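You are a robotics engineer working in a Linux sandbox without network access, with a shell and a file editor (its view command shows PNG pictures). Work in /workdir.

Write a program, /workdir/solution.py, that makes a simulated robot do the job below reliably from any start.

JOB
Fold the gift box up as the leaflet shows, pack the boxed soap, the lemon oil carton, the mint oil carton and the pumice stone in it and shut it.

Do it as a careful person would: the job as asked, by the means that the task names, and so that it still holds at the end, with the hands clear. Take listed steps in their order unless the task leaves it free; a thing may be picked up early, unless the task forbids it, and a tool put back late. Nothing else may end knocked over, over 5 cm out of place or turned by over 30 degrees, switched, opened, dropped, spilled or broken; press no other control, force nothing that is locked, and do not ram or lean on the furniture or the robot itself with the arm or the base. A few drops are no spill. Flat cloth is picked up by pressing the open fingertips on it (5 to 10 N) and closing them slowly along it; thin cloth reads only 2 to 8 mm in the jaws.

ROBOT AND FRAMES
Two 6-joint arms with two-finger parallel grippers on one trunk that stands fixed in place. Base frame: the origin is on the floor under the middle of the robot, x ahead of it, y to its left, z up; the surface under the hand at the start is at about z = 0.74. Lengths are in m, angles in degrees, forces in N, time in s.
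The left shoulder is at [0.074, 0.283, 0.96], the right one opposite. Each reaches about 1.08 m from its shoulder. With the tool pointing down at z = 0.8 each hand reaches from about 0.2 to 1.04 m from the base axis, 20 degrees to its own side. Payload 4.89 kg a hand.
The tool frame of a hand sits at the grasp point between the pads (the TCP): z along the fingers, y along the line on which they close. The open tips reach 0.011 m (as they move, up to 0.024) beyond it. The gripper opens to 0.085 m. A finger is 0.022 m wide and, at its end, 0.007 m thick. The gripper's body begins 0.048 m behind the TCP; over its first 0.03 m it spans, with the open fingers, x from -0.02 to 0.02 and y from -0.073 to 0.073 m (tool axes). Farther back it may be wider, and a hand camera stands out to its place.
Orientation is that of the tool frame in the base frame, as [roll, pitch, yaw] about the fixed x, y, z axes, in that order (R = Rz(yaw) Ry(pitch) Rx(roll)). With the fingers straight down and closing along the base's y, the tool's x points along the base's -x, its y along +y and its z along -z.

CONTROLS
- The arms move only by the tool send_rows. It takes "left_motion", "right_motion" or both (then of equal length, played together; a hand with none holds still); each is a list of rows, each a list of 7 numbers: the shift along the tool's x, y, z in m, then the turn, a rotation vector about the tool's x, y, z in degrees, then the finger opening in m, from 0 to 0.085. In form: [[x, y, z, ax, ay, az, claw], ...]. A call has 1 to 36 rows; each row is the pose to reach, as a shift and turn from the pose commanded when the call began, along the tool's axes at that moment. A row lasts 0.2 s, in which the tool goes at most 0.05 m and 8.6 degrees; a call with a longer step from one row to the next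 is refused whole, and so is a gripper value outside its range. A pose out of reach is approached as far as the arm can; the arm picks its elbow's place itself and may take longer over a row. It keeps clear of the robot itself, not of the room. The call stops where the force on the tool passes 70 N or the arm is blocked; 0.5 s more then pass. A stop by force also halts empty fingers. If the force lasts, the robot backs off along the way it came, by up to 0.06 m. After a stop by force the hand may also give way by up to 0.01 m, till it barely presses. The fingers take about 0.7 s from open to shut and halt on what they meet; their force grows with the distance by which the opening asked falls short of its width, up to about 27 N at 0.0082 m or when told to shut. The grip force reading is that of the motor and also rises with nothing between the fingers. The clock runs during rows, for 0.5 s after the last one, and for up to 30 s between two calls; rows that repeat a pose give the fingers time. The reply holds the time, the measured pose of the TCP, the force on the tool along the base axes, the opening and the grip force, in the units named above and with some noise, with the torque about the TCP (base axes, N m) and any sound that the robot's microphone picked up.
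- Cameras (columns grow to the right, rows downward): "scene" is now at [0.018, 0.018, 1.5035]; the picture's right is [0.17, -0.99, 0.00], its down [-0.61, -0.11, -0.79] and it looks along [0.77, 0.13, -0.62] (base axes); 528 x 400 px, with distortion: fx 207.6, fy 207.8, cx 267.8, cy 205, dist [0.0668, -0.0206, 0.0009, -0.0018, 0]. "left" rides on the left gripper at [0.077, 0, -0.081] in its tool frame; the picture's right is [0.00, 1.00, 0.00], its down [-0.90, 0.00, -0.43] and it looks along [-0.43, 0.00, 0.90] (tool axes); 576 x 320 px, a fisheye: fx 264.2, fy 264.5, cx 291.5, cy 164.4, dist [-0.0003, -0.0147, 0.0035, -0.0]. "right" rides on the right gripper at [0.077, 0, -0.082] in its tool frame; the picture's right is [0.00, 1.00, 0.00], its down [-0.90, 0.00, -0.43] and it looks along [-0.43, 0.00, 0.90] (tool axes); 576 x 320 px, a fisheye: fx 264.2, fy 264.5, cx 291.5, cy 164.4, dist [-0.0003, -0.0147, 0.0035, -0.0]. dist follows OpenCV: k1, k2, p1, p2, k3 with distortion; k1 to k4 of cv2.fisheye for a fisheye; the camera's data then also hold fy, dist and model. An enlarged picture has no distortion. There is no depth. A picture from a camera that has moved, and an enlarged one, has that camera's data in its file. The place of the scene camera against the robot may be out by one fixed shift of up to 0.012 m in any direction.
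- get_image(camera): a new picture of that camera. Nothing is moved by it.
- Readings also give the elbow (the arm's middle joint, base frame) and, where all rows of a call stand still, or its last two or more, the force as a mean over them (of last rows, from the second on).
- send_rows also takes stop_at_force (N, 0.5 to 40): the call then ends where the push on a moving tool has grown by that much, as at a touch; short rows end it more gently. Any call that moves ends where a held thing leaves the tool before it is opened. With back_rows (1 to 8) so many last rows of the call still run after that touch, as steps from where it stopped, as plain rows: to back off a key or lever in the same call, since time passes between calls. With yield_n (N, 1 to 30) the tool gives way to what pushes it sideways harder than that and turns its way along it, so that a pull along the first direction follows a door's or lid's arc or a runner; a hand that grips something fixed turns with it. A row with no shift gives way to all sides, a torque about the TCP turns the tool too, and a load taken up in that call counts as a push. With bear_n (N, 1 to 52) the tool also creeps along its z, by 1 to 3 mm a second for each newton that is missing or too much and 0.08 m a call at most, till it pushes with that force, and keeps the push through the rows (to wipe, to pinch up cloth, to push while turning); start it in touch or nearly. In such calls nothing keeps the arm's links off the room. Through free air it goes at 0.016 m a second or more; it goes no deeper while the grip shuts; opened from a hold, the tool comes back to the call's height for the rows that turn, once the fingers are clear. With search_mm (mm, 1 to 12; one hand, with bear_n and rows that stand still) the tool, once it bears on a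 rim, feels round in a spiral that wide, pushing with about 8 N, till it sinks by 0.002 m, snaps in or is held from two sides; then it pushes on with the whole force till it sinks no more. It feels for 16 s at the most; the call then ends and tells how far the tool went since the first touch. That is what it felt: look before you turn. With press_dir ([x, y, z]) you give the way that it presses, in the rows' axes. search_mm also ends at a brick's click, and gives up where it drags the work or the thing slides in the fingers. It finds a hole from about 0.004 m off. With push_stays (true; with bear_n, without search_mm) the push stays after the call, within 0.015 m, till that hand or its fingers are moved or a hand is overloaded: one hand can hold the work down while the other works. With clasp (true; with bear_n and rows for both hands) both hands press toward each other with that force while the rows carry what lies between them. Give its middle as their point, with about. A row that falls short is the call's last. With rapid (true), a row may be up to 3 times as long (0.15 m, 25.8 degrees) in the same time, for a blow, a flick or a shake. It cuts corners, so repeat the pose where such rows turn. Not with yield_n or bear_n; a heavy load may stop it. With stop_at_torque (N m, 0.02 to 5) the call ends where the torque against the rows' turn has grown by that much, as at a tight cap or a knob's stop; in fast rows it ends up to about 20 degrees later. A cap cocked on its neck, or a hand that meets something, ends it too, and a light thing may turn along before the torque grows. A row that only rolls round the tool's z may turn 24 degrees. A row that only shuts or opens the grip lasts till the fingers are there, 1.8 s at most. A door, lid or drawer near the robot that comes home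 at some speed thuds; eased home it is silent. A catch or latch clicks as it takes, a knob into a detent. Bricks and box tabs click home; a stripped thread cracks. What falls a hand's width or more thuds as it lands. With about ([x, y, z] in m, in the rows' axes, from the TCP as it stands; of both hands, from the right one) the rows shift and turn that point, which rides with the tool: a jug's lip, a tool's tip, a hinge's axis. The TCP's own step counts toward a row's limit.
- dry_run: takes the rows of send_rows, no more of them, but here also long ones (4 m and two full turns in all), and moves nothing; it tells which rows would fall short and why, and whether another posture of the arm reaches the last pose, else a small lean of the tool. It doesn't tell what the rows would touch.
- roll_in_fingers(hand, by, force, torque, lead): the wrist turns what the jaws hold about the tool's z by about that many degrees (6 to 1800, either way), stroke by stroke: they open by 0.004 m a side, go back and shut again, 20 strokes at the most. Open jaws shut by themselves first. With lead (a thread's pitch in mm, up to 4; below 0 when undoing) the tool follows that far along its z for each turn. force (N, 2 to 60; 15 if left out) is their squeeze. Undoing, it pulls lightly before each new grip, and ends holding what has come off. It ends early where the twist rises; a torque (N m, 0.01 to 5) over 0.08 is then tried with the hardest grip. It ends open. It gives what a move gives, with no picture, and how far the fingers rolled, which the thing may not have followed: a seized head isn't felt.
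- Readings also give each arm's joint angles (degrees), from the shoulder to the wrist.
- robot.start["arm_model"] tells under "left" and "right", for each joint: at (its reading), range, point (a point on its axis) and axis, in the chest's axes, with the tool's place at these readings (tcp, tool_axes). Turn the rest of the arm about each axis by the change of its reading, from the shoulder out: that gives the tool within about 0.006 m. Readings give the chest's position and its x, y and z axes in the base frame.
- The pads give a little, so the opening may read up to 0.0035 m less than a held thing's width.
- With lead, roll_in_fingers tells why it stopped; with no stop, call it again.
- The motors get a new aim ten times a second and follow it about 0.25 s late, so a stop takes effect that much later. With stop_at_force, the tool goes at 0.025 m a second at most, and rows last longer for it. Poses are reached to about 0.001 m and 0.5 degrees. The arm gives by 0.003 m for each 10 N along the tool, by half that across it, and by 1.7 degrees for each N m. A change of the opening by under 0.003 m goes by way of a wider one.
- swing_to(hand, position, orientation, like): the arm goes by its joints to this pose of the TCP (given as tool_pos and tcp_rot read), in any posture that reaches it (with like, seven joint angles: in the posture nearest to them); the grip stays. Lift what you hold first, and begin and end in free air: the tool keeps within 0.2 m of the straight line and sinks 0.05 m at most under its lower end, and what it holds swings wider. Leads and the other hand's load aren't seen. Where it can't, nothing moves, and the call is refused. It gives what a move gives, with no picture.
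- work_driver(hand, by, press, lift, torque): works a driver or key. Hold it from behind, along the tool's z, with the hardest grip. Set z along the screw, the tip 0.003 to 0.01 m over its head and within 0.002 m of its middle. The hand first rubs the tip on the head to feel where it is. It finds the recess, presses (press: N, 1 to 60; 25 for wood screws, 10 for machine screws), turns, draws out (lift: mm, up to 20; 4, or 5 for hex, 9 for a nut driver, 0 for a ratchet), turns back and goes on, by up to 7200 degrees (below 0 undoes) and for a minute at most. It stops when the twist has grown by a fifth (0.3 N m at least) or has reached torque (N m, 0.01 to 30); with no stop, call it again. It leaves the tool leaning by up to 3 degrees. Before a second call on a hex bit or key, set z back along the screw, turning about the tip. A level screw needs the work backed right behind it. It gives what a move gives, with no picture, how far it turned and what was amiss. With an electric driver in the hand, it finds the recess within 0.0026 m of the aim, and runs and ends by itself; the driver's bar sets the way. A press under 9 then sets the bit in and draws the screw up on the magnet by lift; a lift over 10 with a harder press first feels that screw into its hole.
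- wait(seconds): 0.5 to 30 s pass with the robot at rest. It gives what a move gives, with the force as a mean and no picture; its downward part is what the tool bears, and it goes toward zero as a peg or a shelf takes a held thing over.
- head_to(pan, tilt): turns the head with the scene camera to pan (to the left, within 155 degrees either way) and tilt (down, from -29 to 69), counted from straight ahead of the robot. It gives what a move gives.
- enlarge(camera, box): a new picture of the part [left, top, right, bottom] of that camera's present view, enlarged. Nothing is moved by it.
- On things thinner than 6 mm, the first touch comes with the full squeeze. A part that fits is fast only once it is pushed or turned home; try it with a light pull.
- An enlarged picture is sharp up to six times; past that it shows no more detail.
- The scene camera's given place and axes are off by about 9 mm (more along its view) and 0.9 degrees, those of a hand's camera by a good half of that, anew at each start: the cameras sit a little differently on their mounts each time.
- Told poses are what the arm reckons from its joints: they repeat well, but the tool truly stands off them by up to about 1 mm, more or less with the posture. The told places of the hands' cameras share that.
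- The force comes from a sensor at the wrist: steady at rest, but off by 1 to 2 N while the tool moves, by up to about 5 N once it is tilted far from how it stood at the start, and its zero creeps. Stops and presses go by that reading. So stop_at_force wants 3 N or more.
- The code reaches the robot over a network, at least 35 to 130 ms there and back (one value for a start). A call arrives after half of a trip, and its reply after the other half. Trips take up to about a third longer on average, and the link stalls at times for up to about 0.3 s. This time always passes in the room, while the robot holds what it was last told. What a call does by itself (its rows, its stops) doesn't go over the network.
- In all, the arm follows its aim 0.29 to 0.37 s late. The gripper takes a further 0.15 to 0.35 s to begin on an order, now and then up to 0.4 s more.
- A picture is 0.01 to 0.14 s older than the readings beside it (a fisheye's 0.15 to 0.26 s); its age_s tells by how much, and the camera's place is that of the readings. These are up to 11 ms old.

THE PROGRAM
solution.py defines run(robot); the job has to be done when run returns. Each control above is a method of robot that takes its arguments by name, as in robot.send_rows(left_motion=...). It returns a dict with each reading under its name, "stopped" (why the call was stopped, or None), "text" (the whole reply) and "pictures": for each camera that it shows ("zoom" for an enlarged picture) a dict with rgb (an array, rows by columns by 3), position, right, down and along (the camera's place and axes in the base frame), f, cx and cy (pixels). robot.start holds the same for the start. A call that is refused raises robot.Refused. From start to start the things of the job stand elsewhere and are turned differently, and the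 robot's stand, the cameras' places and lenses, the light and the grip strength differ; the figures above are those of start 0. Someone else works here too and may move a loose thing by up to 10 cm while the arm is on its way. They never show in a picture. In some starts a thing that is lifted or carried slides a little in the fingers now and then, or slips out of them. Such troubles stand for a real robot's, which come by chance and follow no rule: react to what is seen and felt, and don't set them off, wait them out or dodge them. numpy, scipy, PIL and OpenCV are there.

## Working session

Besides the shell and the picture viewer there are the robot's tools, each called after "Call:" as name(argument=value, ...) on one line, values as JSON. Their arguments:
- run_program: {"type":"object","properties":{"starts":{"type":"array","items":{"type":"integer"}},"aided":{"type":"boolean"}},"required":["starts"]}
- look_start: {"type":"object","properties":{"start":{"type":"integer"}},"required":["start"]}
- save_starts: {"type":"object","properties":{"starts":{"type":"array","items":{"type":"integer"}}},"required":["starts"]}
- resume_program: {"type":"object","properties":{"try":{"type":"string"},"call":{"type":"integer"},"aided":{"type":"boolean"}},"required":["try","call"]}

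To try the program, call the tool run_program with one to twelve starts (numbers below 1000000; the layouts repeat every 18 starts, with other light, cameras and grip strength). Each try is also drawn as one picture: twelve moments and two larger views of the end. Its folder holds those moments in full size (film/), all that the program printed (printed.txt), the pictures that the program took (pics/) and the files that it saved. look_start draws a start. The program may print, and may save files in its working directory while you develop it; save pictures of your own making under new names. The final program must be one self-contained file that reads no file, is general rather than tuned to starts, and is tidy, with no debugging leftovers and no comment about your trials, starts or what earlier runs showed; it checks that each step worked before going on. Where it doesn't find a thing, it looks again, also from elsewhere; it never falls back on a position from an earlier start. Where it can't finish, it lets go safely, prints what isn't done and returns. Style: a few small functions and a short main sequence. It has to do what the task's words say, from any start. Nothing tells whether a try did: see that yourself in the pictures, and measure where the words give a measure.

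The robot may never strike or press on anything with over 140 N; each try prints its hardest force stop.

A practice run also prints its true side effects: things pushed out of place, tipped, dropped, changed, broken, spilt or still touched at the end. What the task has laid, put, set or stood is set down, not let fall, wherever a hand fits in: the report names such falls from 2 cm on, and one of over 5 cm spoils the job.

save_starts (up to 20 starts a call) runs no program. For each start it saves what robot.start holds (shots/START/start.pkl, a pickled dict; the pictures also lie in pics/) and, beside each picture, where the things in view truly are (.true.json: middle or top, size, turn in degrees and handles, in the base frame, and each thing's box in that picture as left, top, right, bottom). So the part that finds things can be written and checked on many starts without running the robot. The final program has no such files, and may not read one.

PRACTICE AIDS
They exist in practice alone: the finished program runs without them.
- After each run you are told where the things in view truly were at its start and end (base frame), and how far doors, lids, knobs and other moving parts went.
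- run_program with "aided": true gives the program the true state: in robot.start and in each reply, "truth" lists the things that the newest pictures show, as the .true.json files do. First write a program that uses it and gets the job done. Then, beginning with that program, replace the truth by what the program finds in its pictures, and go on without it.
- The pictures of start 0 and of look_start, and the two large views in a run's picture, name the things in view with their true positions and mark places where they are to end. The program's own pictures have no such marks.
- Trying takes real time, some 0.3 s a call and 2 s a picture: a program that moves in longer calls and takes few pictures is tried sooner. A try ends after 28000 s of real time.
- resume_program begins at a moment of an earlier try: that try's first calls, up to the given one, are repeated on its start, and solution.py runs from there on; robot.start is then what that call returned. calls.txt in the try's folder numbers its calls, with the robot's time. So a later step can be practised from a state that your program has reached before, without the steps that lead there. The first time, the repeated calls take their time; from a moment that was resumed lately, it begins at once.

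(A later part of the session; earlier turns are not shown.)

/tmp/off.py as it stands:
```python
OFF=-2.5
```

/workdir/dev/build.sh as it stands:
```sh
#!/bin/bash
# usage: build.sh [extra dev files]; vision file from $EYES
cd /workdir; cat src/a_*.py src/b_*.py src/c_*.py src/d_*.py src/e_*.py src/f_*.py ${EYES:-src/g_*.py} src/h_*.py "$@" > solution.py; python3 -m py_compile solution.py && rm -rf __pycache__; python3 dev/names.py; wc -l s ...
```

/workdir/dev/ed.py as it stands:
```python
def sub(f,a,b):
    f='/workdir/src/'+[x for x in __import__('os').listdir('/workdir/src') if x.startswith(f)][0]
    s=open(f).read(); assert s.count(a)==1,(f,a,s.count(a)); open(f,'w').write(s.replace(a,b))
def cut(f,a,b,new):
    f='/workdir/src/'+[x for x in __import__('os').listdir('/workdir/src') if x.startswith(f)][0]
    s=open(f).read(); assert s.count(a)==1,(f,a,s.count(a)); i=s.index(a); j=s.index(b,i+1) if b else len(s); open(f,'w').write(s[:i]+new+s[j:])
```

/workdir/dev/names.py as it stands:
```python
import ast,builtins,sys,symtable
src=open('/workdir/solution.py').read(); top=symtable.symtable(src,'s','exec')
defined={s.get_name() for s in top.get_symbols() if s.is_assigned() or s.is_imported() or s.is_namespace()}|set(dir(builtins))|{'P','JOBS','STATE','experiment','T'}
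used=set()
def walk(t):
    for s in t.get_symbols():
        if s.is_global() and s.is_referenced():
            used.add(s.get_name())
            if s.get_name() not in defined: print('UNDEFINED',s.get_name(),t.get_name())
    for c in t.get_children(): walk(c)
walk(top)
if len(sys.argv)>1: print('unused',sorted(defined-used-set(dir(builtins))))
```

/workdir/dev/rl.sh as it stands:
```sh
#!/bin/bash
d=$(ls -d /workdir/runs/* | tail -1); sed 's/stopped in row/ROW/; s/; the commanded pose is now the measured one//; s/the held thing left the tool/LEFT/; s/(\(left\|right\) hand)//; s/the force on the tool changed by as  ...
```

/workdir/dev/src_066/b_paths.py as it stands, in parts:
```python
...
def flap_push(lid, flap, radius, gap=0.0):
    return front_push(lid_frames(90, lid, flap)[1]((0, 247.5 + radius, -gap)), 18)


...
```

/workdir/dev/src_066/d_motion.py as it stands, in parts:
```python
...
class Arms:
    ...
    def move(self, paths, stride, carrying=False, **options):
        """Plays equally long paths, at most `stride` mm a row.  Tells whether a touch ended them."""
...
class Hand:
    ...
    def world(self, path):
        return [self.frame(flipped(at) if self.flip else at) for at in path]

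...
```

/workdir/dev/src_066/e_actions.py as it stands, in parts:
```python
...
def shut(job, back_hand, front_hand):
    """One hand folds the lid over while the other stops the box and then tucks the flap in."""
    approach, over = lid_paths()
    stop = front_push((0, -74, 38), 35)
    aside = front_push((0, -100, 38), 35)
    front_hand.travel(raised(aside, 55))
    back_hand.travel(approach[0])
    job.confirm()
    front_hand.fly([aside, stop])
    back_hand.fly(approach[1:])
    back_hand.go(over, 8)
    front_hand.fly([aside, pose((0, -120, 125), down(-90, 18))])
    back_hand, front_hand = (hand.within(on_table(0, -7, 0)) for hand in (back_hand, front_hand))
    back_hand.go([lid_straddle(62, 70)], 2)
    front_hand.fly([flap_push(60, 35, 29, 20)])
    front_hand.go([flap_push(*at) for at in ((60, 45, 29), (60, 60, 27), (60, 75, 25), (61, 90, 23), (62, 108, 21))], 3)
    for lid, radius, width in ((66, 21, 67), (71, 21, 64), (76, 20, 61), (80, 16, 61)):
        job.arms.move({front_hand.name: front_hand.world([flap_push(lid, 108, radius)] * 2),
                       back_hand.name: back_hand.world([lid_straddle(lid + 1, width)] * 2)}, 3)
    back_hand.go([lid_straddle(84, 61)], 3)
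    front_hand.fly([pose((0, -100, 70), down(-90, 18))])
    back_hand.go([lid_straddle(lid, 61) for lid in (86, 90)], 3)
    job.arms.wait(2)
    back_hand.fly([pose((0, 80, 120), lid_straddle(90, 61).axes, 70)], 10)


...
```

Call:
resume_program(try="067_start97", call=350, aided=true)

```text
start 97: the program ran to its end; ended at 1056 s after 53 calls; force stops 0; side effects: none; picture: runs/070_start97/film.png
truly, at the start (base frame, m): gift box middle [0.78, 0.178, 0.741], turned -94.0 degrees; boxed soap middle [0.907, -0.15, 0.762], turned -122.0 degrees; gift box inside top [0.782, 0.178, 0.743], turned -94.0 degrees; lemon oil carton middle [0.814, -0.082, 0.764], turned -42.0 degrees; mint oil carton middle [0.758, -0.158, 0.764], turned -31.0 degrees; pumice stone middle [0.842, -0.238, 0.76], turned -46.0 degrees; gift box inner wall middle [0.638, 0.187, 0.741], turned to 0.0 degrees (shut 90.0, open 0.0); gift box wall top middle [0.663, 0.186, 0.741], turned to -0.0 degrees (shut 90.0, open 0.0); gift box front wall middle [0.687, 0.184, 0.741], turned to -0.0 degrees (shut 90.0, open 0.0); gift box left front ear middle [0.693, 0.297, 0.741], turned to -0.0 degrees (shut 90.0, open 0.0); gift box right front ear middle [0.678, 0.071, 0.741], turned to -0.0 degrees (shut 90.0, open 0.0); goods board middle [0.829, -0.154, 0.744], turned -126.0 degrees; gift box left side middle [0.788, 0.291, 0.741], turned to 0.0 degrees (shut 90.0, open 0.0); gift box right side middle [0.773, 0.065, 0.741], turned to 0.0 degrees (shut 90.0, open 0.0); gift box back wall middle [0.874, 0.172, 0.741], turned to -0.0 degrees (shut 90.0, open 0.0)
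truly, at the end (base frame, m): gift box middle [0.753, 0.11, 0.741], turned 30.0 degrees; goods board middle [0.829, -0.154, 0.744], turned -126.0 degrees; gift box wall top middle [0.787, 0.051, 0.785], turned to 82.2 degrees (shut 90.0, open 0.0); gift box back wall middle [0.717, 0.173, 0.763], turned to 87.0 degrees (shut 90.0, open 0.0); gift box left side middle [0.674, 0.065, 0.763], turned to 89.4 degrees (shut 90.0, open 0.0); gift box left lid wing middle [0.675, 0.07, 0.769], turned to 87.4 degrees (shut 90.0, open 0.0); gift box left back ear middle [0.661, 0.136, 0.763], turned to 89.3 degrees (shut 90.0, open 0.0); gift box front wall middle [0.789, 0.048, 0.763], turned to 89.4 degrees (shut 90.0, open 0.0); gift box lid flap middle [0.783, 0.058, 0.768], turned to 86.5 degrees (shut 90.0, open 0.0); gift box inner wall middle [0.785, 0.054, 0.764], turned to 96.8 degrees (shut 90.0, open 0.0); gift box lid middle [0.75, 0.116, 0.785], turned to 92.8 degrees (shut 90.0, open 0.0); gift box right lid wing middle [0.827, 0.158, 0.769], turned to 87.4 degrees (shut 90.0, open 0.0); gift box right side middle [0.833, 0.156, 0.763], turned to 89.6 degrees (shut 90.0, open 0.0)
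truly, parts that move: gift box inner wall turns from 90 (shut) to 0 (open) degrees: 0 at the start, 0 to 96.8 on the way, 96.8 at the end; gift box wall top turns from 90 (shut) to 0 (open) degrees: -0 at the start, -0 to 82.2 on the way, 82.2 at the end; gift box front wall turns from 90 (shut) to 0 (open) degrees: -0 at the start, -0 to 89.5 on the way, 89.4 at the end; gift box left front ear turns from 90 (shut) to 0 (open) degrees: -0 at the start, -0 to -0 on the way, -0 at the end; gift box right front ear turns from 90 (shut) to 0 (open) degrees: -0 at the start, -0 to -0 on the way, -0 at the end; gift box left side turns from 90 (shut) to 0 (open) degrees: 0 at the start, 0 to 89.5 on the way, 89.4 at the end; gift box right side turns from 90 (shut) to 0 (open) degrees: 0 at the start, 0 to 89.7 on the way, 89.6 at the end; gift box back wall turns from 90 (shut) to 0 (open) degrees: -0 at the start, -0 to 90.6 on the way, 87 at the end
The box is done
last: press the lid home real 207
```

```bash
cd /workdir && cp dev/final_066.py solution.py; cat $(ls -d runs/*_start97 | tail -1)/log.txt | sed 's/stopped in row/STOP/; s/: the held thing left.*measured one//; s/lw=.. //; s/rw=.. //' | sed -E 's/(look #[0-9]+ at .* fit [0-9.]+).*(bac=[^ ]+).*(lid=[^ ]+).*(fla=[^ ]+).*/\1 \2 \3 \4/' | cut -c1-170
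```

```text
== #351 real 2 cpu 1 shut the box 30 left 0 0.0 -83.0 to -90 lean 35
     #352 940s n5 r -0.6 -82.7 31.3 w0.0 F 0.8 -1.0 -1.8   bac=38 lid=-0 fla=50 box 0.1 -0.6 0.0
     #353 943s n3 l -0.2 299.9 70.2 w71.3 F 0.8 0.2 -1.5   lid=-0 fla=50 box 0.1 -0.6 0.0
     #354 950s n36 l -0.1 71.1 79.8 w71.5 F 1.6 1.8 0.2   bac=91 lid=21 fla=50 box 1.0 -1.1 0.0
     #355 953s n8 l 0.2 44.3 55.9 w71.3 F 1.9 1.9 0.5   bac=91 lid=60 fla=50 box 1.0 -1.1 0.0
     #356 955s n7 r 0.2 -119.9 125.1 w0.0 F 0.1 0.0 -1.1   bac=91 lid=60 fla=50 box 1.0 -1.1 0.0
     #357 956s n4 l -0.6 36.7 56.5 w71.3 F 1.5 1.4 -0.5   bac=91 lid=60 fla=50 box 0.5 -7.8 0.0
     #358 958s n2 r 0.4 -92.3 125.7 w0.0 F 0.1 -0.4 -0.6   bac=91 lid=60 fla=50 box 0.5 -7.8 0.0
     #359 962s n21 r 0.2 -70.0 83.3 w0.0 F -1.2 -5.3 0.7   bac=85 lid=67 fla=95 box 0.5 -7.8 0.0
     #360 964s n5 l -0.2 37.9 54.5 w67.2 F 1.1 3.2 2.6 r 0.1 -72.7 74.5 w0.0 F 0.3 -3.6 -0.5   bac=86 lid=70 fla=98 box 0.5 -7.8 0.0
     #361 966s n5 l -0.5 38.0 51.7 w64.8 F 0.7 3.5 1.7 r -0.0 -74.7 63.8 w0.0 F 1.4 -4.0 -0.5   bac=86 lid=76 fla=97 box 0.5 -7.8 0.0
     #362 967s n4 l -0.1 36.5 48.8 w64.4 F 1.6 3.7 1.3 r -0.3 -76.5 54.6 w0.0 F 0.0 -5.5 -0.5   bac=86 lid=80 fla=97 box 0.5 -7.8 0.0
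     #363 968s n2 r -0.2 -106.9 70.0 w0.0 F 0.1 -0.5 -1.0   bac=86 lid=80 fla=91 box 0.9 -9.2 0.0
     #364 970s n9 l -1.0 39.5 54.7 w64.0 F 0.3 -0.5 -0.7 STOP 3 (left hand)  bac=86 lid=80 fla=90 box 0.9 -9.2 0.0
     #365 972s n8 l -0.2 73.2 118.9 w72.0 F 0.0 -0.4 -0.1   bac=86 lid=80 fla=90 box 0.9 -9.2 0.0
     #366 977s n20 l -7.3 318.4 266.2 w85.3 F 1.2 -0.6 -1.0   bac=86 lid=80 fla=90 box 0.9 -9.2 0.0
     #367 980s n11 r -215.0 -231.6 257.5 w85.3 F -0.7 -0.5 -0.6   bac=86 fla=90 box 0.9 -9.2 0.0
  look #370 at 747.4 117.5 30.0 err -1.6 0.5 -0.0 fit 0.90 bac=85/86 lid=90/80 fla=86/90
== #370 real 106 cpu 2 shut the box 30 left 0 0.0 -83.0 to -90 lean 35
     #371 984s n11 r 0.0 -115.8 98.0 w0.0 F 0.1 -0.5 -1.6   lid=80 fla=90 box 1.1 -1.2 -0.0
     #372 988s n18 l 0.5 303.7 123.1 w72.0 F 0.8 0.8 -1.2   lid=80 fla=90 box 1.1 -1.2 -0.0
  confirmed err -1.6 0.5 -0.0
     #374 991s n5 r 0.2 -83.6 31.6 w0.0 F 0.1 -1.1 -1.9   bac=86 lid=80 fla=90 box 1.1 -1.2 -0.0
     #375 992s n3 l -0.0 300.0 70.1 w72.0 F 1.4 0.6 -1.2   bac=86 lid=80 fla=90 box 1.1 -1.2 -0.0
     #376 1000s n36 l 0.1 70.9 79.4 w72.0 F 0.7 0.8 -1.6   bac=86 lid=80 fla=90 box 1.1 -1.2 -0.0
     #377 1002s n8 l -0.5 43.3 57.1 w72.0 F 0.4 1.4 -1.0   bac=86 lid=80 fla=90 box 0.6 -2.1 -0.0
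     #378 1004s n7 r 0.2 -119.9 125.4 w0.0 F -0.1 -0.5 -0.8   bac=85 lid=67 fla=55 box 0.6 -2.1 -0.0
     #379 1006s n4 l -0.1 37.0 56.2 w72.4 F 0.8 0.9 -1.0   bac=88 lid=64 fla=55 box 0.3 -6.5 -0.0
     #380 1007s n2 r -0.1 -91.8 126.0 w0.0 F -0.1 -1.0 -0.8   bac=88 lid=64 fla=55 box 0.3 -6.5 -0.0
     #381 1012s n21 r 0.4 -70.3 83.5 w0.0 F -0.2 -4.9 0.1   bac=85 lid=67 fla=93 box 0.3 -6.5 -0.0
     #382 1014s n5 l -0.2 38.3 54.4 w68.7 F 0.2 4.9 -0.5 r 0.4 -73.1 74.8 w0.0 F 0.2 -4.1 0.8   bac=86 lid=71 fla=91 box 0.3 -6.5 -0.0
     #383 1016s n5 l -0.1 37.8 51.3 w65.2 F -0.0 3.1 -0.2 r 0.1 -75.0 64.3 w0.0 F 1.0 -4.0 0.5   bac=85 lid=77 fla=95 box 0.7 -7.9 -0.0
     #384 1018s n5 l 0.5 37.9 48.3 w61.6 F -1.0 4.3 -0.4 r 0.4 -76.2 53.4 w0.0 F 1.0 -4.7 0.7   bac=86 lid=81 fla=97 box 0.7 -7.9 -0.0
     #385 1019s n3 l 0.3 37.0 46.7 w61.6 F 0.8 3.7 1.9 r 0.2 -77.9 47.8 w0.0 F 0.5 -4.7 -0.2   bac=87 lid=83 fla=95 box 0.7 -7.9 -0.0
     #386 1020s n1 l 0.6 37.0 46.4 w62.0 F 0.0 5.3 4.4   bac=86 lid=85 fla=93 box 0.7 -7.9 -0.0
     #387 1021s n2 r -0.2 -106.8 70.3 w0.0 F -0.2 -0.6 -0.9   bac=86 lid=85 fla=91 box 1.6 -8.4 -0.0
     #388 1022s n2 l 0.6 34.6 42.3 w61.2 F 0.2 0.8 2.5   bac=88 lid=91 fla=89 box 1.1 -9.3 -0.0
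     #390 1028s n9 l -0.0 72.5 117.4 w72.0 F 0.4 -0.6 -0.8   bac=87 lid=92 fla=87 box 1.1 -9.3 -0.0
     #391 1032s n20 l -5.7 318.6 266.4 w85.3 F 0.1 -0.3 -0.7   bac=87 lid=92 fla=87 box 1.1 -9.3 -0.0
     #392 1035s n11 r -216.1 -230.4 257.5 w85.3 F -0.5 -0.5 -0.3   bac=87 fla=87 box 1.1 -9.3 -0.0
  look #395 at 751.2 110.8 29.8 err -1.8 0.8 -0.2 fit 0.99 bac=86/87 lid=92/92 fla=86/87
== #395 real 183 cpu 4 press the lid home 30 left 0 
     #396 1041s n19 l 0.3 -64.8 118.2 w0.0 F -0.6 0.1 0.5   bac=87 lid=92 fla=87 box 1.1 -1.6 -0.0
     #397 1044s n12 l 0.1 -65.1 47.9 w0.0 F -0.6 -0.4 1.2   bac=87 lid=92 fla=87 box 1.1 -1.6 -0.0
     #398 1049s n20 l -0.2 -65.3 46.4 w0.0 F -1.7 1.9 9.4   bac=87 lid=93 fla=86 box 1.1 -1.6 -0.0
     #399 1051s n6 l 0.8 -65.1 101.3 w0.0 F -0.1 -0.3 -0.4   bac=87 lid=93 fla=86 box 1.1 -1.6 -0.0
     #400 1055s n18 l -3.4 316.0 257.6 w85.3 F 0.4 -0.2 -1.2   bac=87 fla=86 box 1.1 -1.6 -0.0
  look #403 at 751.6 111.0 29.8 err -1.4 1.0 -0.2 fit 0.99 bac=86/87 lid=93/93 fla=86/86
!! The box is done
```

```bash
cd /workdir && python3 - <<'EOF'
exec(open('/workdir/dev/ed.py').read())
sub('e', '''    for lid, radius, width in ((66, 21, 67), (71, 21, 64), (76, 20, 61), (80, 16, 61)):
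        job.arms.move({front_hand.name: front_hand.world([flap_push(lid, 108, radius)] * 2),''',
'''    for lid, flap, radius, width in ((66, 110, 21, 67), (71, 115, 21, 64), (76, 115, 20, 61), (80, 108, 16, 61)):
        job.arms.move({front_hand.name: front_hand.world([flap_push(lid, flap, radius)] * 2),''')
EOF
echo 'OFF=0' > /tmp/off.py && dev/build.sh /tmp/off.py dev/x_shut.py
```

```text
1877 solution.py
```

Call:
resume_program(try="067_start97", call=350, aided=true)

```text
start 97: the program ran to its end; ended at 984 s after 21 calls; force stops 0; side effects: none; picture: runs/071_start97/film.png
truly, at the start (base frame, m): gift box middle [0.78, 0.178, 0.741], turned -94.0 degrees; boxed soap middle [0.907, -0.15, 0.762], turned -122.0 degrees; gift box inside top [0.782, 0.178, 0.743], turned -94.0 degrees; lemon oil carton middle [0.814, -0.082, 0.764], turned -42.0 degrees; mint oil carton middle [0.758, -0.158, 0.764], turned -31.0 degrees; pumice stone middle [0.842, -0.238, 0.76], turned -46.0 degrees; gift box inner wall middle [0.638, 0.187, 0.741], turned to 0.0 degrees (shut 90.0, open 0.0); gift box wall top middle [0.663, 0.186, 0.741], turned to -0.0 degrees (shut 90.0, open 0.0); gift box front wall middle [0.687, 0.184, 0.741], turned to -0.0 degrees (shut 90.0, open 0.0); gift box left front ear middle [0.693, 0.297, 0.741], turned to -0.0 degrees (shut 90.0, open 0.0); gift box right front ear middle [0.678, 0.071, 0.741], turned to -0.0 degrees (shut 90.0, open 0.0); goods board middle [0.829, -0.154, 0.744], turned -126.0 degrees; gift box left side middle [0.788, 0.291, 0.741], turned to 0.0 degrees (shut 90.0, open 0.0); gift box right side middle [0.773, 0.065, 0.741], turned to 0.0 degrees (shut 90.0, open 0.0);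 gift box back wall middle [0.874, 0.172, 0.741], turned to -0.0 degrees (shut 90.0, open 0.0)
truly, at the end (base frame, m): gift box middle [0.75, 0.117, 0.741], turned 30.0 degrees; boxed soap middle [0.727, 0.081, 0.756], turned -149.0 degrees; gift box inside top [0.749, 0.118, 0.743], turned 30.0 degrees; lemon oil carton middle [0.696, 0.128, 0.758], turned -150.0 degrees; mint oil carton middle [0.765, 0.171, 0.758], turned -150.0 degrees; pumice stone middle [0.796, 0.124, 0.754], turned -151.0 degrees; gift box wall top middle [0.784, 0.058, 0.785], turned to 82.2 degrees (shut 90.0, open 0.0); gift box lid flap middle [0.78, 0.065, 0.77], turned to 87.3 degrees (shut 90.0, open 0.0); gift box front wall middle [0.786, 0.055, 0.763], turned to 89.4 degrees (shut 90.0, open 0.0); gift box inner wall middle [0.782, 0.061, 0.764], turned to 96.8 degrees (shut 90.0, open 0.0); gift box back wall middle [0.713, 0.18, 0.763], turned to 86.9 degrees (shut 90.0, open 0.0); gift box lid middle [0.746, 0.123, 0.786], turned to 92.0 degrees (shut 90.0, open 0.0); gift box left back ear middle [0.657, 0.142, 0.763], turned to 89.3 degrees (shut 90.0, open 0.0); gift box right back ear middle [0.774, 0.21, 0.763], turned to 89.3 degrees (shut 90.0, open 0.0); gift box left lid wing middle [0.672, 0.077, 0.77], turned to 87.4 degrees (shut 90.0, open 0.0); gift box right lid wing middle [0.824, 0.165, 0.77], turned to 87.4 degrees (shut 90.0, open 0.0)
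truly, parts that move: gift box inner wall turns from 90 (shut) to 0 (open) degrees: 0 at the start, 0 to 96.8 on the way, 96.8 at the end; gift box wall top turns from 90 (shut) to 0 (open) degrees: -0 at the start, -0 to 82.2 on the way, 82.2 at the end; gift box front wall turns from 90 (shut) to 0 (open) degrees: -0 at the start, -0 to 89.4 on the way, 89.4 at the end; gift box left front ear turns from 90 (shut) to 0 (open) degrees: -0 at the start, -0 to -0 on the way, -0 at the end; gift box right front ear turns from 90 (shut) to 0 (open) degrees: -0 at the start, -0 to -0 on the way, -0 at the end; gift box left side turns from 90 (shut) to 0 (open) degrees: 0 at the start, 0 to 89.5 on the way, 89.4 at the end; gift box right side turns from 90 (shut) to 0 (open) degrees: 0 at the start, 0 to 89.7 on the way, 89.7 at the end; gift box back wall turns from 90 (shut) to 0 (open) degrees: -0 at the start, -0 to 90.6 on the way, 86.9 at the end
```

```bash
cd /workdir && cp dev/final_066.py solution.py; tail -n +7 $(ls -d runs/*_start97 | tail -1)/log.txt | sed 's/boxe.*//; s/stopped in row/STOP/; s/: the held thing left//; s/lw=.. //; s/rw=.. //'
```

```text
rows 956 l 0.1 36.4 55.7 w71 F 1.2 1.4 -0.2 | r -0.2 -120.2 125.3 w0 F 0.1 -0.3 -1.0 |   back=91 lid=61 flap=50 box 1.0 -6.9 -0.3 
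rows 957 l 0.1 36.6 56.1 w71 F 0.8 0.7 -0.3 | r -0.3 -91.4 125.6 w0 F -0.0 -0.8 -0.4 |   back=91 lid=61 flap=50 box 1.0 -6.9 -0.3 
rows 962 l 0.1 37.6 56.2 w72 F 0.4 4.1 -0.6 | r 0.2 -70.3 83.6 w0 F 0.6 -4.9 0.6 |   back=86 lid=66 flap=94 box 1.0 -6.9 -0.3 
rows 964 l -0.1 38.4 54.0 w68 F 0.6 5.6 1.6 | r 0.3 -71.5 74.4 w0 F 0.2 -4.5 -0.7 |   back=87 lid=70 flap=98 box 1.5 -6.1 -0.3 
rows 966 l -0.1 39.4 52.7 w64 F -1.0 4.9 -0.1 | r -0.3 -73.5 71.5 w0 F 0.3 -3.9 -0.6 | STOP 3 (left hand)   back=87 lid=72 flap=97 box 1.0 -6.9 -0.3 
rows 968 l 0.3 36.3 50.7 w68 F -1.4 6.6 0.7 | r -0.3 -70.8 63.8 w0 F 0.3 -5.4 0.4 |   back=85 lid=77 flap=106 box 1.0 -6.9 -0.3 
rows 970 l 0.5 36.5 49.0 w62 F 1.6 3.9 0.5 | r 0.2 -72.1 52.8 w0 F -1.2 -4.5 -0.2 |   back=87 lid=79 flap=116 box 1.7 -9.7 -0.3 
rows 971 l 0.6 35.0 47.6 w62 F 0.2 2.8 3.7 | r 0.4 -75.3 47.8 w0 F -0.2 -2.7 -0.4 |   back=87 lid=81 flap=109 box 1.7 -9.7 -0.3 
rows 972 l 0.5 34.6 48.0 w62 F -0.9 2.5 5.3 | r 0.4 -75.6 47.7 w0 F -0.1 -3.7 -0.5 |   back=88 lid=82 flap=110 box 1.7 -9.7 -0.3 
rows 973 l 0.5 34.6 45.8 w61 F 0.2 0.6 2.3 | r 0.3 -105.7 69.9 w0 F -0.2 0.0 -1.2 |   back=88 lid=84 flap=93 box 1.7 -9.7 -0.3 
rows 974 l 0.4 33.9 41.7 w61 F 1.1 0.6 2.0 | r 0.4 -105.6 69.8 w0 F -0.2 -0.2 -0.8 |   back=90 lid=89 flap=91 box 1.7 -9.7 -0.3 
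wait 977 l 0.4 33.9 41.4 w61 F -0.4 0.3 1.9 | r 0.3 -105.9 69.9 w0 F -0.1 -0.3 -1.1 |   back=90 lid=89 flap=91 box 1.7 -9.7 -0.3 
rows 980 l 0.0 71.6 116.9 w72 F 0.0 -0.1 -0.8 | r 0.4 -105.7 69.8 w0 F 0.2 -0.3 -0.7 |   back=87 lid=92 flap=87 box 1.7 -9.7 -0.3 
wait 984 l 0.0 72.0 119.7 w72 F 0.2 -0.2 -0.4 | r 0.4 -105.7 69.8 w0 F 0.1 -0.5 -0.7 |   back=87 lid=92 flap=87 box 1.7 -9.7 -0.3 
```

```bash
cd /workdir; grep -h -o "lid flap turns from 90 (shut) to 0 (open) degrees: [^;]*" runs/*/*.txt 2>/dev/null | head -3
```

```text
(no output)
```

```bash
cd /workdir && cp dev/src_066/e_actions.py src/e_actions.py && dev/build.sh && diff dev/final_066.py solution.py; cp solution.py dev/final_072.py && rm -rf dev/src_072 && cp -r src dev/src_072; grep -n -i "truth\|open(\|pickle\|runs/\|trial" solution.py
```

```text
1829 solution.py
1800a1801
>         before = {name: self.shape[name] for name in step.result}
1802d1802
<             before = {name: self.shape[name] for name in step.result}
```

Call:
run_program(starts=[105,108,109,111,112,115,116,117,118,121,122,124])

```text
start 105: the program ran to its end; ended at 942 s after 355 calls; force stops 0; side effects: none; picture: runs/072_start105/film.png
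truly, at the start (base frame, m): gift box middle [0.805, 0.26, 0.741], turned -74.0 degrees; boxed soap middle [0.875, -0.159, 0.762], turned -175.0 degrees; gift box inside top [0.807, 0.26, 0.743], turned -74.0 degrees; lemon oil carton middle [0.873, -0.044, 0.764], turned -95.0 degrees; mint oil carton middle [0.778, -0.046, 0.764], turned -84.0 degrees; pumice stone middle [0.765, -0.161, 0.76], turned -99.0 degrees; gift box wall top middle [0.691, 0.227, 0.741], turned to -0.0 degrees (shut 90.0, open 0.0); gift box inner wall middle [0.668, 0.22, 0.741], turned to 0.0 degrees (shut 90.0, open 0.0); gift box left front ear middle [0.682, 0.342, 0.741], turned to -0.0 degrees (shut 90.0, open 0.0); gift box front wall middle [0.715, 0.234, 0.741], turned to -0.0 degrees (shut 90.0, open 0.0); gift box left side middle [0.774, 0.368, 0.741], turned to 0.0 degrees (shut 90.0, open 0.0); gift box right front ear middle [0.744, 0.125, 0.741], turned to -0.0 degrees (shut 90.0, open 0.0); gift box right side middle [0.836, 0.151, 0.741], turned to 0.0 degrees (shut 90.0, open 0.0); goods board middle [0.824, -0.1, 0.744], turned -179.0 degrees; gift box left back ear middle [0.863, 0.394, 0.741], turned to 0.0 degrees (shut 90.0, open 0.0); gift box back wall middle [0.895, 0.285, 0.741], turned to -0.0 degrees (shut 90.0, open 0.0)
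truly, at the end (base frame, m): gift box middle [0.724, 0.192, 0.741], turned 14.0 degrees; goods board middle [0.824, -0.1, 0.744], turned -179.0 degrees; gift box wall top middle [0.74, 0.126, 0.785], turned to 83.3 degrees (shut 90.0, open 0.0); gift box left front ear middle [0.678, 0.11, 0.763], turned to 89.5 degrees (shut 90.0, open 0.0); gift box front wall middle [0.741, 0.122, 0.763], turned to 89.3 degrees (shut 90.0, open 0.0); gift box lid flap middle [0.738, 0.134, 0.77], turned to 87.3 degrees (shut 90.0, open 0.0); gift box inner wall middle [0.74, 0.129, 0.764], turned to 95.6 degrees (shut 90.0, open 0.0); gift box back wall middle [0.706, 0.263, 0.763], turned to 86.9 degrees (shut 90.0, open 0.0); gift box left lid wing middle [0.638, 0.175, 0.77], turned to 87.4 degrees (shut 90.0, open 0.0); gift box left side middle [0.635, 0.17, 0.763], turned to 89.6 degrees (shut 90.0, open 0.0); gift box lid middle [0.722, 0.199, 0.786], turned to 91.9 degrees (shut 90.0, open 0.0); gift box right lid wing middle [0.808, 0.218, 0.77], turned to 87.2 degrees (shut 90.0, open 0.0); gift box right side middle [0.813, 0.215, 0.763], turned to 88.9 degrees (shut 90.0, open 0.0)
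truly, parts that move: gift box wall top turns from 90 (shut) to 0 (open) degrees: -0 at the start, -0 to 97.5 on the way, 83.3 at the end; gift box inner wall turns from 90 (shut) to 0 (open) degrees: 0 at the start, 0 to 109.1 on the way, 95.6 at the end; gift box left front ear turns from 90 (shut) to 0 (open) degrees: -0 at the start, -33.8 to 145.5 on the way, 89.5 at the end; gift box front wall turns from 90 (shut) to 0 (open) degrees: -0 at the start, -0 to 90.9 on the way, 89.3 at the end; gift box left side turns from 90 (shut) to 0 (open) degrees: 0 at the start, 0 to 148 on the way, 89.6 at the end; gift box right front ear turns from 90 (shut) to 0 (open) degrees: -0 at the start, -30.5 to 147 on the way, 89.5 at the end; gift box right side turns from 90 (shut) to 0 (open) degrees: 0 at the start, 0 to 147.1 on the way, 88.9 at the end; gift box left back ear turns from 90 (shut) to 0 (open) degrees: 0 at the start, -33.7 to 146.1 on the way, 89.3 at the end
The box is folded, packed and shut.

start 108: the program ran to its end; ended at 945 s after 353 calls; force stops 0; side effects: none; picture: runs/072_start108/film.png
truly, at the start (base frame, m): gift box middle [0.773, 0.242, 0.741], turned 26.0 degrees; boxed soap middle [0.951, -0.167, 0.762], turned -170.0 degrees; gift box inside top [0.772, 0.244, 0.743], turned 26.0 degrees; lemon oil carton middle [0.938, -0.053, 0.764], turned -90.0 degrees; mint oil carton middle [0.844, -0.063, 0.764], turned -79.0 degrees; pumice stone middle [0.842, -0.179, 0.76], turned -94.0 degrees; gift box left back ear middle [0.631, 0.275, 0.741], turned to 0.0 degrees (shut 90.0, open 0.0); gift box left side middle [0.672, 0.192, 0.741], turned to 0.0 degrees (shut 90.0, open 0.0); gift box left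 lid wing middle [0.599, 0.362, 0.741], turned to 0.0 degrees (shut 90.0, open 0.0); gift box left front ear middle [0.714, 0.107, 0.741], turned to -0.0 degrees (shut 90.0, open 0.0); gift box back wall middle [0.732, 0.326, 0.741], turned to -0.0 degrees (shut 90.0, open 0.0); gift box lid middle [0.693, 0.405, 0.741], turned to 0.0 degrees (shut 90.0, open 0.0); gift box lid flap middle [0.656, 0.48, 0.741], turned to 0.0 degrees (shut 90.0, open 0.0); gift box front wall middle [0.814, 0.158, 0.741], turned to -0.0 degrees (shut 90.0, open 0.0); gift box wall top middle [0.825, 0.136, 0.741], turned to -0.0 degrees (shut 90.0, open 0.0)
truly, at the end (base frame, m): gift box middle [0.704, 0.215, 0.741], turned 15.0 degrees; gift box wall top middle [0.722, 0.148, 0.785], turned to 86.4 degrees (shut 90.0, open 0.0); goods board middle [0.895, -0.113, 0.744], turned -174.0 degrees; gift box front wall middle [0.722, 0.145, 0.763], turned to 89.3 degrees (shut 90.0, open 0.0); gift box inner wall middle [0.721, 0.152, 0.764], turned to 92.7 degrees (shut 90.0, open 0.0); gift box lid flap middle [0.719, 0.156, 0.767], turned to 86.4 degrees (shut 90.0, open 0.0); gift box back wall middle [0.686, 0.285, 0.763], turned to 87.0 degrees (shut 90.0, open 0.0); gift box left lid wing middle [0.618, 0.197, 0.768], turned to 87.4 degrees (shut 90.0, open 0.0); gift box left side middle [0.616, 0.191, 0.763], turned to 89.5 degrees (shut 90.0, open 0.0); gift box lid middle [0.702, 0.222, 0.784], turned to 93.0 degrees (shut 90.0, open 0.0); gift box right lid wing middle [0.788, 0.241, 0.768], turned to 87.3 degrees (shut 90.0, open 0.0); gift box right side middle [0.793, 0.238, 0.763], turned to 89.1 degrees (shut 90.0, open 0.0)
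truly, parts that move: gift box left back ear turns from 90 (shut) to 0 (open) degrees: 0 at the start, -33.5 to 145.2 on the way, 89.3 at the end; gift box left side turns from 90 (shut) to 0 (open) degrees: 0 at the start, 0 to 147.8 on the way, 89.5 at the end; gift box left lid wing turns from 90 (shut) to 0 (open) degrees: 0 at the start, -0.1 to 146 on the way, 87.4 at the end; gift box left front ear turns from 90 (shut) to 0 (open) degrees: -0 at the start, -33.6 to 149 on the way, 89.5 at the end; gift box back wall turns from 90 (shut) to 0 (open) degrees: -0 at the start, -0 to 90.6 on the way, 87 at the end; gift box lid turns from 90 (shut) to 0 (open) degrees: 0 at the start, -0.8 to 93 on the way, 93 at the end; gift box lid flap turns from 90 (shut) to 0 (open) degrees: 0 at the start, 0 to 100 on the way, 86.4 at the end; gift box front wall turns from 90 (shut) to 0 (open) degrees: -0 at the start, -0 to 90.9 on the way, 89.3 at the end
The box is folded, packed and shut.

start 109: the program ran to its end; ended at 1257 s after 484 calls; force stops 0; side effects: none; picture: runs/072_start109/film.png
truly, at the start (base frame, m): gift box middle [0.77, 0.253, 0.741], turned -104.0 degrees; boxed soap middle [0.772, -0.075, 0.762], turned -4.0 degrees; gift box inside top [0.772, 0.252, 0.743], turned -104.0 degrees; lemon oil carton middle [0.757, -0.189, 0.764], turned 76.0 degrees; mint oil carton middle [0.851, -0.201, 0.764], turned 87.0 degrees; pumice stone middle [0.881, -0.089, 0.76], turned 72.0 degrees; gift box wall top middle [0.656, 0.281, 0.741], turned to -0.0 degrees (shut 90.0, open 0.0); gift box inner wall middle [0.632, 0.287, 0.741], turned to 0.0 degrees (shut 90.0, open 0.0); gift box front wall middle [0.68,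 0.275, 0.741], turned to -0.0 degrees (shut 90.0, open 0.0); gift box left front ear middle [0.705, 0.385, 0.741], turned to -0.0 degrees (shut 90.0, open 0.0); gift box right front ear middle [0.651, 0.166, 0.741], turned to -0.0 degrees (shut 90.0, open 0.0); gift box left side middle [0.797, 0.363, 0.741], turned to 0.0 degrees (shut 90.0, open 0.0); gift box right side middle [0.744, 0.143, 0.741], turned to 0.0 degrees (shut 90.0, open 0.0); goods board middle [0.814, -0.141, 0.744], turned -8.0 degrees; gift box back wall middle [0.861, 0.23, 0.741], turned to -0.0 degrees (shut 90.0, open 0.0); gift box left back ear middle [0.887, 0.34, 0.741], turned to 0.0 degrees (shut 90.0, open 0.0)
truly, at the end (base frame, m): gift box middle [0.703, 0.132, 0.741], turned 29.0 degrees; goods board middle [0.814, -0.141, 0.744], turned -8.0 degrees; gift box wall top middle [0.736, 0.073, 0.785], turned to 85.8 degrees (shut 90.0, open 0.0); gift box back wall middle [0.667, 0.196, 0.763], turned to 87.0 degrees (shut 90.0, open 0.0); gift box left back ear middle [0.61, 0.159, 0.763], turned to 89.3 degrees (shut 90.0, open 0.0); gift box left side middle [0.623, 0.087, 0.763], turned to 89.4 degrees (shut 90.0, open 0.0); gift box left lid wing middle [0.624, 0.093, 0.769], turned to 87.4 degrees (shut 90.0, open 0.0); gift box front wall middle [0.738, 0.07, 0.763], turned to 89.3 degrees (shut 90.0, open 0.0); gift box lid flap middle [0.732, 0.08, 0.768], turned to 86.7 degrees (shut 90.0, open 0.0); gift box inner wall middle [0.734, 0.076, 0.764], turned to 93.3 degrees (shut 90.0, open 0.0); gift box lid middle [0.699, 0.139, 0.785], turned to 92.7 degrees (shut 90.0, open 0.0); gift box right lid wing middle [0.777, 0.179, 0.769], turned to 87.3 degrees (shut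 90.0, open 0.0); gift box right side middle [0.783, 0.177, 0.763], turned to 89.0 degrees (shut 90.0, open 0.0)
truly, parts that move: gift box wall top turns from 90 (shut) to 0 (open) degrees: -0 at the start, -0 to 97.8 on the way, 85.8 at the end; gift box inner wall turns from 90 (shut) to 0 (open) degrees: 0 at the start, 0 to 109.4 on the way, 93.3 at the end; gift box front wall turns from 90 (shut) to 0 (open) degrees: -0 at the start, -0 to 91 on the way, 89.3 at the end; gift box left front ear turns from 90 (shut) to 0 (open) degrees: -0 at the start, -26.1 to 150.4 on the way, 89.5 at the end; gift box right front ear turns from 90 (shut) to 0 (open) degrees: -0 at the start, -28.2 to 144.9 on the way, 89.5 at the end; gift box left side turns from 90 (shut) to 0 (open) degrees: 0 at the start, 0 to 145.4 on the way, 89.4 at the end; gift box right side turns from 90 (shut) to 0 (open) degrees: 0 at the start, -0.1 to 146.7 on the way, 89 at the end; gift box back wall turns from 90 (shut) to 0 (open) degrees: -0 at the start, -0.2 to 90.6 on the way, 87 at the end
pack the pumice stone: the pumice stone is not where it was seen
pack the pumice stone: the pumice stone is not where it was seen
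The box is folded, packed and shut.

start 111: the program ran to its end; ended at 1017 s after 406 calls; force stops 0; side effects: none; picture: runs/072_start111/film.png
truly, at the start (base frame, m): gift box middle [0.826, 0.244, 0.741], turned 27.0 degrees; boxed soap middle [0.876, -0.166, 0.762], turned 161.0 degrees; gift box inside top [0.826, 0.245, 0.743], turned 27.0 degrees; lemon oil carton middle [0.922, -0.06, 0.764], turned -119.0 degrees; mint oil carton middle [0.835, -0.023, 0.764], turned -108.0 degrees; pumice stone middle [0.775, -0.122, 0.76], turned -123.0 degrees; gift box left lid wing middle [0.652, 0.362, 0.741], turned to 0.0 degrees (shut 90.0, open 0.0); gift box lid middle [0.745, 0.406, 0.741], turned to -0.0 degrees (shut 90.0, open 0.0); gift box lid flap middle [0.707, 0.48, 0.741], turned to 0.0 degrees (shut 90.0, open 0.0); gift box left back ear middle [0.684, 0.276, 0.741], turned to 0.0 degrees (shut 90.0, open 0.0); gift box back wall middle [0.785, 0.327, 0.741], turned to -0.0 degrees (shut 90.0, open 0.0); gift box right lid wing middle [0.836, 0.454, 0.741], turned to 0.0 degrees (shut 90.0, open 0.0); gift box left side middle [0.725, 0.193, 0.741], turned to 0.0 degrees (shut 90.0, open 0.0); gift box right back ear middle [0.886, 0.377, 0.741], turned to 0.0 degrees (shut 90.0, open 0.0); gift box right side middle [0.928, 0.294, 0.741], turned to 0.0 degrees (shut 90.0, open 0.0); gift box left front ear middle [0.768, 0.108, 0.741], turned to -0.0 degrees (shut 90.0, open 0.0)
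truly, at the end (base frame, m): gift box middle [0.8, 0.186, 0.741], turned 0.0 degrees; goods board middle [0.854, -0.091, 0.744], turned 157.0 degrees; gift box wall top middle [0.8, 0.117, 0.785], turned to 87.4 degrees (shut 90.0, open 0.0); gift box left front ear middle [0.736, 0.117, 0.763], turned to 89.5 degrees (shut 90.0, open 0.0); gift box front wall middle [0.8, 0.114, 0.763], turned to 89.3 degrees (shut 90.0, open 0.0); gift box lid flap middle [0.8, 0.125, 0.77], turned to 87.1 degrees (shut 90.0, open 0.0); gift box inner wall middle [0.8, 0.121, 0.764], turned to 91.7 degrees (shut 90.0, open 0.0); gift box back wall middle [0.8, 0.258, 0.763], turned to 86.9 degrees (shut 90.0, open 0.0); gift box left lid wing middle [0.712, 0.189, 0.769], turned to 87.4 degrees (shut 90.0, open 0.0); gift box left side middle [0.708, 0.185, 0.763], turned to 89.4 degrees (shut 90.0, open 0.0); gift box lid middle [0.8, 0.193, 0.786], turned to 92.1 degrees (shut 90.0, open 0.0); gift box right lid wing middle [0.888, 0.19, 0.769], turned to 87.4 degrees (shut 90.0, open 0.0); gift box right side middle [0.892, 0.186, 0.763], turned to 89.4 degrees (shut 90.0, open 0.0)
truly, parts that move: gift box left lid wing turns from 90 (shut) to 0 (open) degrees: 0 at the start, -0.5 to 146.4 on the way, 87.4 at the end; gift box lid turns from 90 (shut) to 0 (open) degrees: -0 at the start, -0.9 to 92.1 on the way, 92.1 at the end; gift box lid flap turns from 90 (shut) to 0 (open) degrees: 0 at the start, 0 to 105.8 on the way, 87.1 at the end; gift box left back ear turns from 90 (shut) to 0 (open) degrees: 0 at the start, -28.1 to 145.3 on the way, 89.3 at the end; gift box back wall turns from 90 (shut) to 0 (open) degrees: -0 at the start, -0.3 to 90.6 on the way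, 86.9 at the end; gift box right lid wing turns from 90 (shut) to 0 (open) degrees: 0 at the start, -0.1 to 145.9 on the way, 87.4 at the end; gift box left side turns from 90 (shut) to 0 (open) degrees: 0 at the start, 0 to 146.7 on the way, 89.4 at the end; gift box right back ear turns from 90 (shut) to 0 (open) degrees: 0 at the start, -28 to 148.1 on the way, 89.3 at the end
The box is folded, packed and shut.

start 112: the program ran to its end; ended at 966 s after 353 calls; force stops 0; side effects: none; picture: runs/072_start112/film.png
truly, at the start (base frame, m): gift box middle [0.765, 0.321, 0.741], turned 30.0 degrees; boxed soap middle [0.977, -0.168, 0.762], turned -123.0 degrees; gift box inside top [0.764, 0.322, 0.743], turned 30.0 degrees; lemon oil carton middle [0.885, -0.099, 0.764], turned -43.0 degrees; mint oil carton middle [0.828, -0.174, 0.764], turned -32.0 degrees; pumice stone middle [0.911, -0.256, 0.76], turned -47.0 degrees; gift box left side middle [0.666, 0.265, 0.741], turned to 0.0 degrees (shut 90.0, open 0.0); goods board middle [0.899, -0.172, 0.744], turned -127.0 degrees; gift box left front ear middle [0.714, 0.182, 0.741], turned to -0.0 degrees (shut 90.0, open 0.0); gift box left back ear middle [0.621, 0.345, 0.741], turned to 0.0 degrees (shut 90.0, open 0.0); gift box left lid wing middle [0.584, 0.43, 0.741], turned to 0.0 degrees (shut 90.0, open 0.0); gift box front wall middle [0.811, 0.24, 0.741], turned to -0.0 degrees (shut 90.0, open 0.0); gift box back wall middle [0.718, 0.402, 0.741], turned to -0.0 degrees (shut 90.0, open 0.0); gift box wall top middle [0.823, 0.218, 0.741], turned to -0.0 degrees (shut 90.0, open 0.0); gift box inner wall middle [0.835, 0.197, 0.741], turned to 0.0 degrees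 (shut 90.0, open 0.0); gift box lid middle [0.675, 0.478, 0.741], turned to -0.0 degrees (shut 90.0, open 0.0)
truly, at the end (base frame, m): gift box middle [0.704, 0.212, 0.741], turned 15.0 degrees; gift box wall top middle [0.722, 0.146, 0.785], turned to 84.5 degrees (shut 90.0, open 0.0); gift box left front ear middle [0.659, 0.13, 0.763], turned to 89.5 degrees (shut 90.0, open 0.0); gift box front wall middle [0.722, 0.143, 0.763], turned to 89.3 degrees (shut 90.0, open 0.0); gift box lid flap middle [0.72, 0.154, 0.77], turned to 87.2 degrees (shut 90.0, open 0.0); gift box inner wall middle [0.721, 0.15, 0.764], turned to 94.5 degrees (shut 90.0, open 0.0); goods board middle [0.899, -0.172, 0.744], turned -127.0 degrees; gift box back wall middle [0.686, 0.283, 0.763], turned to 86.9 degrees (shut 90.0, open 0.0); gift box left lid wing middle [0.618, 0.194, 0.77], turned to 87.4 degrees (shut 90.0, open 0.0); gift box left side middle [0.616, 0.189, 0.763], turned to 89.6 degrees (shut 90.0, open 0.0); gift box lid middle [0.702, 0.219, 0.786], turned to 92.0 degrees (shut 90.0, open 0.0); gift box right lid wing middle [0.788, 0.239, 0.77], turned to 87.3 degrees (shut 90.0, open 0.0); gift box right side middle [0.793, 0.236, 0.763], turned to 89.1 degrees (shut 90.0, open 0.0)
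truly, parts that move: gift box left side turns from 90 (shut) to 0 (open) degrees: 0 at the start, 0 to 146.4 on the way, 89.6 at the end; gift box left front ear turns from 90 (shut) to 0 (open) degrees: -0 at the start, -27.9 to 148.1 on the way, 89.5 at the end; gift box left back ear turns from 90 (shut) to 0 (open) degrees: 0 at the start, -27.9 to 147.3 on the way, 89.3 at the end; gift box left lid wing turns from 90 (shut) to 0 (open) degrees: 0 at the start, 0 to 146.4 on the way, 87.4 at the end; gift box front wall turns from 90 (shut) to 0 (open) degrees: -0 at the start, -0 to 91 on the way, 89.3 at the end; gift box back wall turns from 90 (shut) to 0 (open) degrees: -0 at the start, -0.4 to 90.6 on the way, 86.9 at the end; gift box wall top turns from 90 (shut) to 0 (open) degrees: -0 at the start, -0 to 97.2 on the way, 84.5 at the end; gift box inner wall turns from 90 (shut) to 0 (open) degrees: 0 at the start, 0 to 108.9 on the way, 94.5 at the end
The box is folded, packed and shut.

start 115: the program ran to its end; ended at 1058 s after 385 calls; force stops 0; side effects: none; picture: runs/072_start115/film.png
truly, at the start (base frame, m): gift box middle [0.78, 0.178, 0.741], turned -94.0 degrees; boxed soap middle [0.907, -0.15, 0.762], turned -122.0 degrees; gift box inside top [0.782, 0.178, 0.743], turned -94.0 degrees; lemon oil carton middle [0.814, -0.082, 0.764], turned -42.0 degrees; mint oil carton middle [0.758, -0.158, 0.764], turned -31.0 degrees; pumice stone middle [0.842, -0.238, 0.76], turned -46.0 degrees; gift box left front ear middle [0.693, 0.297, 0.741], turned to -0.0 degrees (shut 90.0, open 0.0); gift box left side middle [0.788, 0.291, 0.741], turned to 0.0 degrees (shut 90.0, open 0.0); gift box front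 wall middle [0.687, 0.184, 0.741], turned to -0.0 degrees (shut 90.0, open 0.0); gift box wall top middle [0.663, 0.186, 0.741], turned to -0.0 degrees (shut 90.0, open 0.0); gift box inner wall middle [0.638, 0.187, 0.741], turned to 0.0 degrees (shut 90.0, open 0.0); goods board middle [0.829, -0.154, 0.744], turned -126.0 degrees; gift box left back ear middle [0.88, 0.285, 0.741], turned to 0.0 degrees (shut 90.0, open 0.0); gift box right front ear middle [0.678, 0.071, 0.741], turned to -0.0 degrees (shut 90.0, open 0.0); gift box back wall middle [0.874, 0.172, 0.741], turned to -0.0 degrees (shut 90.0, open 0.0); gift box right side middle [0.773, 0.065, 0.741], turned to 0.0 degrees (shut 90.0, open 0.0)
truly, at the end (base frame, m): gift box middle [0.744, 0.117, 0.741], turned 30.0 degrees; goods board middle [0.829, -0.154, 0.744], turned -126.0 degrees; gift box back wall middle [0.708, 0.18, 0.763], turned to 87.0 degrees (shut 90.0, open 0.0); gift box wall top middle [0.778, 0.058, 0.785], turned to 85.8 degrees (shut 90.0, open 0.0); gift box left back ear middle [0.652, 0.143, 0.763], turned to 89.3 degrees (shut 90.0, open 0.0); gift box left side middle [0.664, 0.072, 0.763], turned to 89.9 degrees (shut 90.0, open 0.0); gift box left lid wing middle [0.666, 0.078, 0.769], turned to 87.5 degrees (shut 90.0, open 0.0); gift box front wall middle [0.779, 0.055, 0.763], turned to 89.3 degrees (shut 90.0, open 0.0); gift box lid flap middle [0.774, 0.065, 0.768], turned to 86.7 degrees (shut 90.0, open 0.0); gift box inner wall middle [0.776, 0.061, 0.764], turned to 93.3 degrees (shut 90.0, open 0.0); gift box lid middle [0.74, 0.123, 0.785], turned to 92.7 degrees (shut 90.0, open 0.0); gift box right lid wing middle [0.818, 0.164, 0.769], turned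 to 87.5 degrees (shut 90.0, open 0.0); gift box right side middle [0.823, 0.162, 0.763], turned to 90.0 degrees (shut 90.0, open 0.0)
truly, parts that move: gift box left front ear turns from 90 (shut) to 0 (open) degrees: -0 at the start, -44.6 to 147.3 on the way, 89.5 at the end; gift box left side turns from 90 (shut) to 0 (open) degrees: 0 at the start, 0 to 150.9 on the way, 89.9 at the end; gift box front wall turns from 90 (shut) to 0 (open) degrees: -0 at the start, -0 to 90.8 on the way, 89.3 at the end; gift box wall top turns from 90 (shut) to 0 (open) degrees: -0 at the start, -0 to 97.7 on the way, 85.8 at the end; gift box inner wall turns from 90 (shut) to 0 (open) degrees: 0 at the start, 0 to 109.1 on the way, 93.3 at the end; gift box left back ear turns from 90 (shut) to 0 (open) degrees: 0 at the start, -44.5 to 146.1 on the way, 89.3 at the end; gift box right front ear turns from 90 (shut) to 0 (open) degrees: -0 at the start, -40 to 146.1 on the way, 89.5 at the end; gift box back wall turns from 90 (shut) to 0 (open) degrees: -0 at the start, -0.2 to 90.6 on the way, 87 at the end
The box is folded, packed and shut.

start 116: the program ran to its end; ended at 933 s after 366 calls; force stops 0; side effects: none; picture: runs/072_start116/film.png
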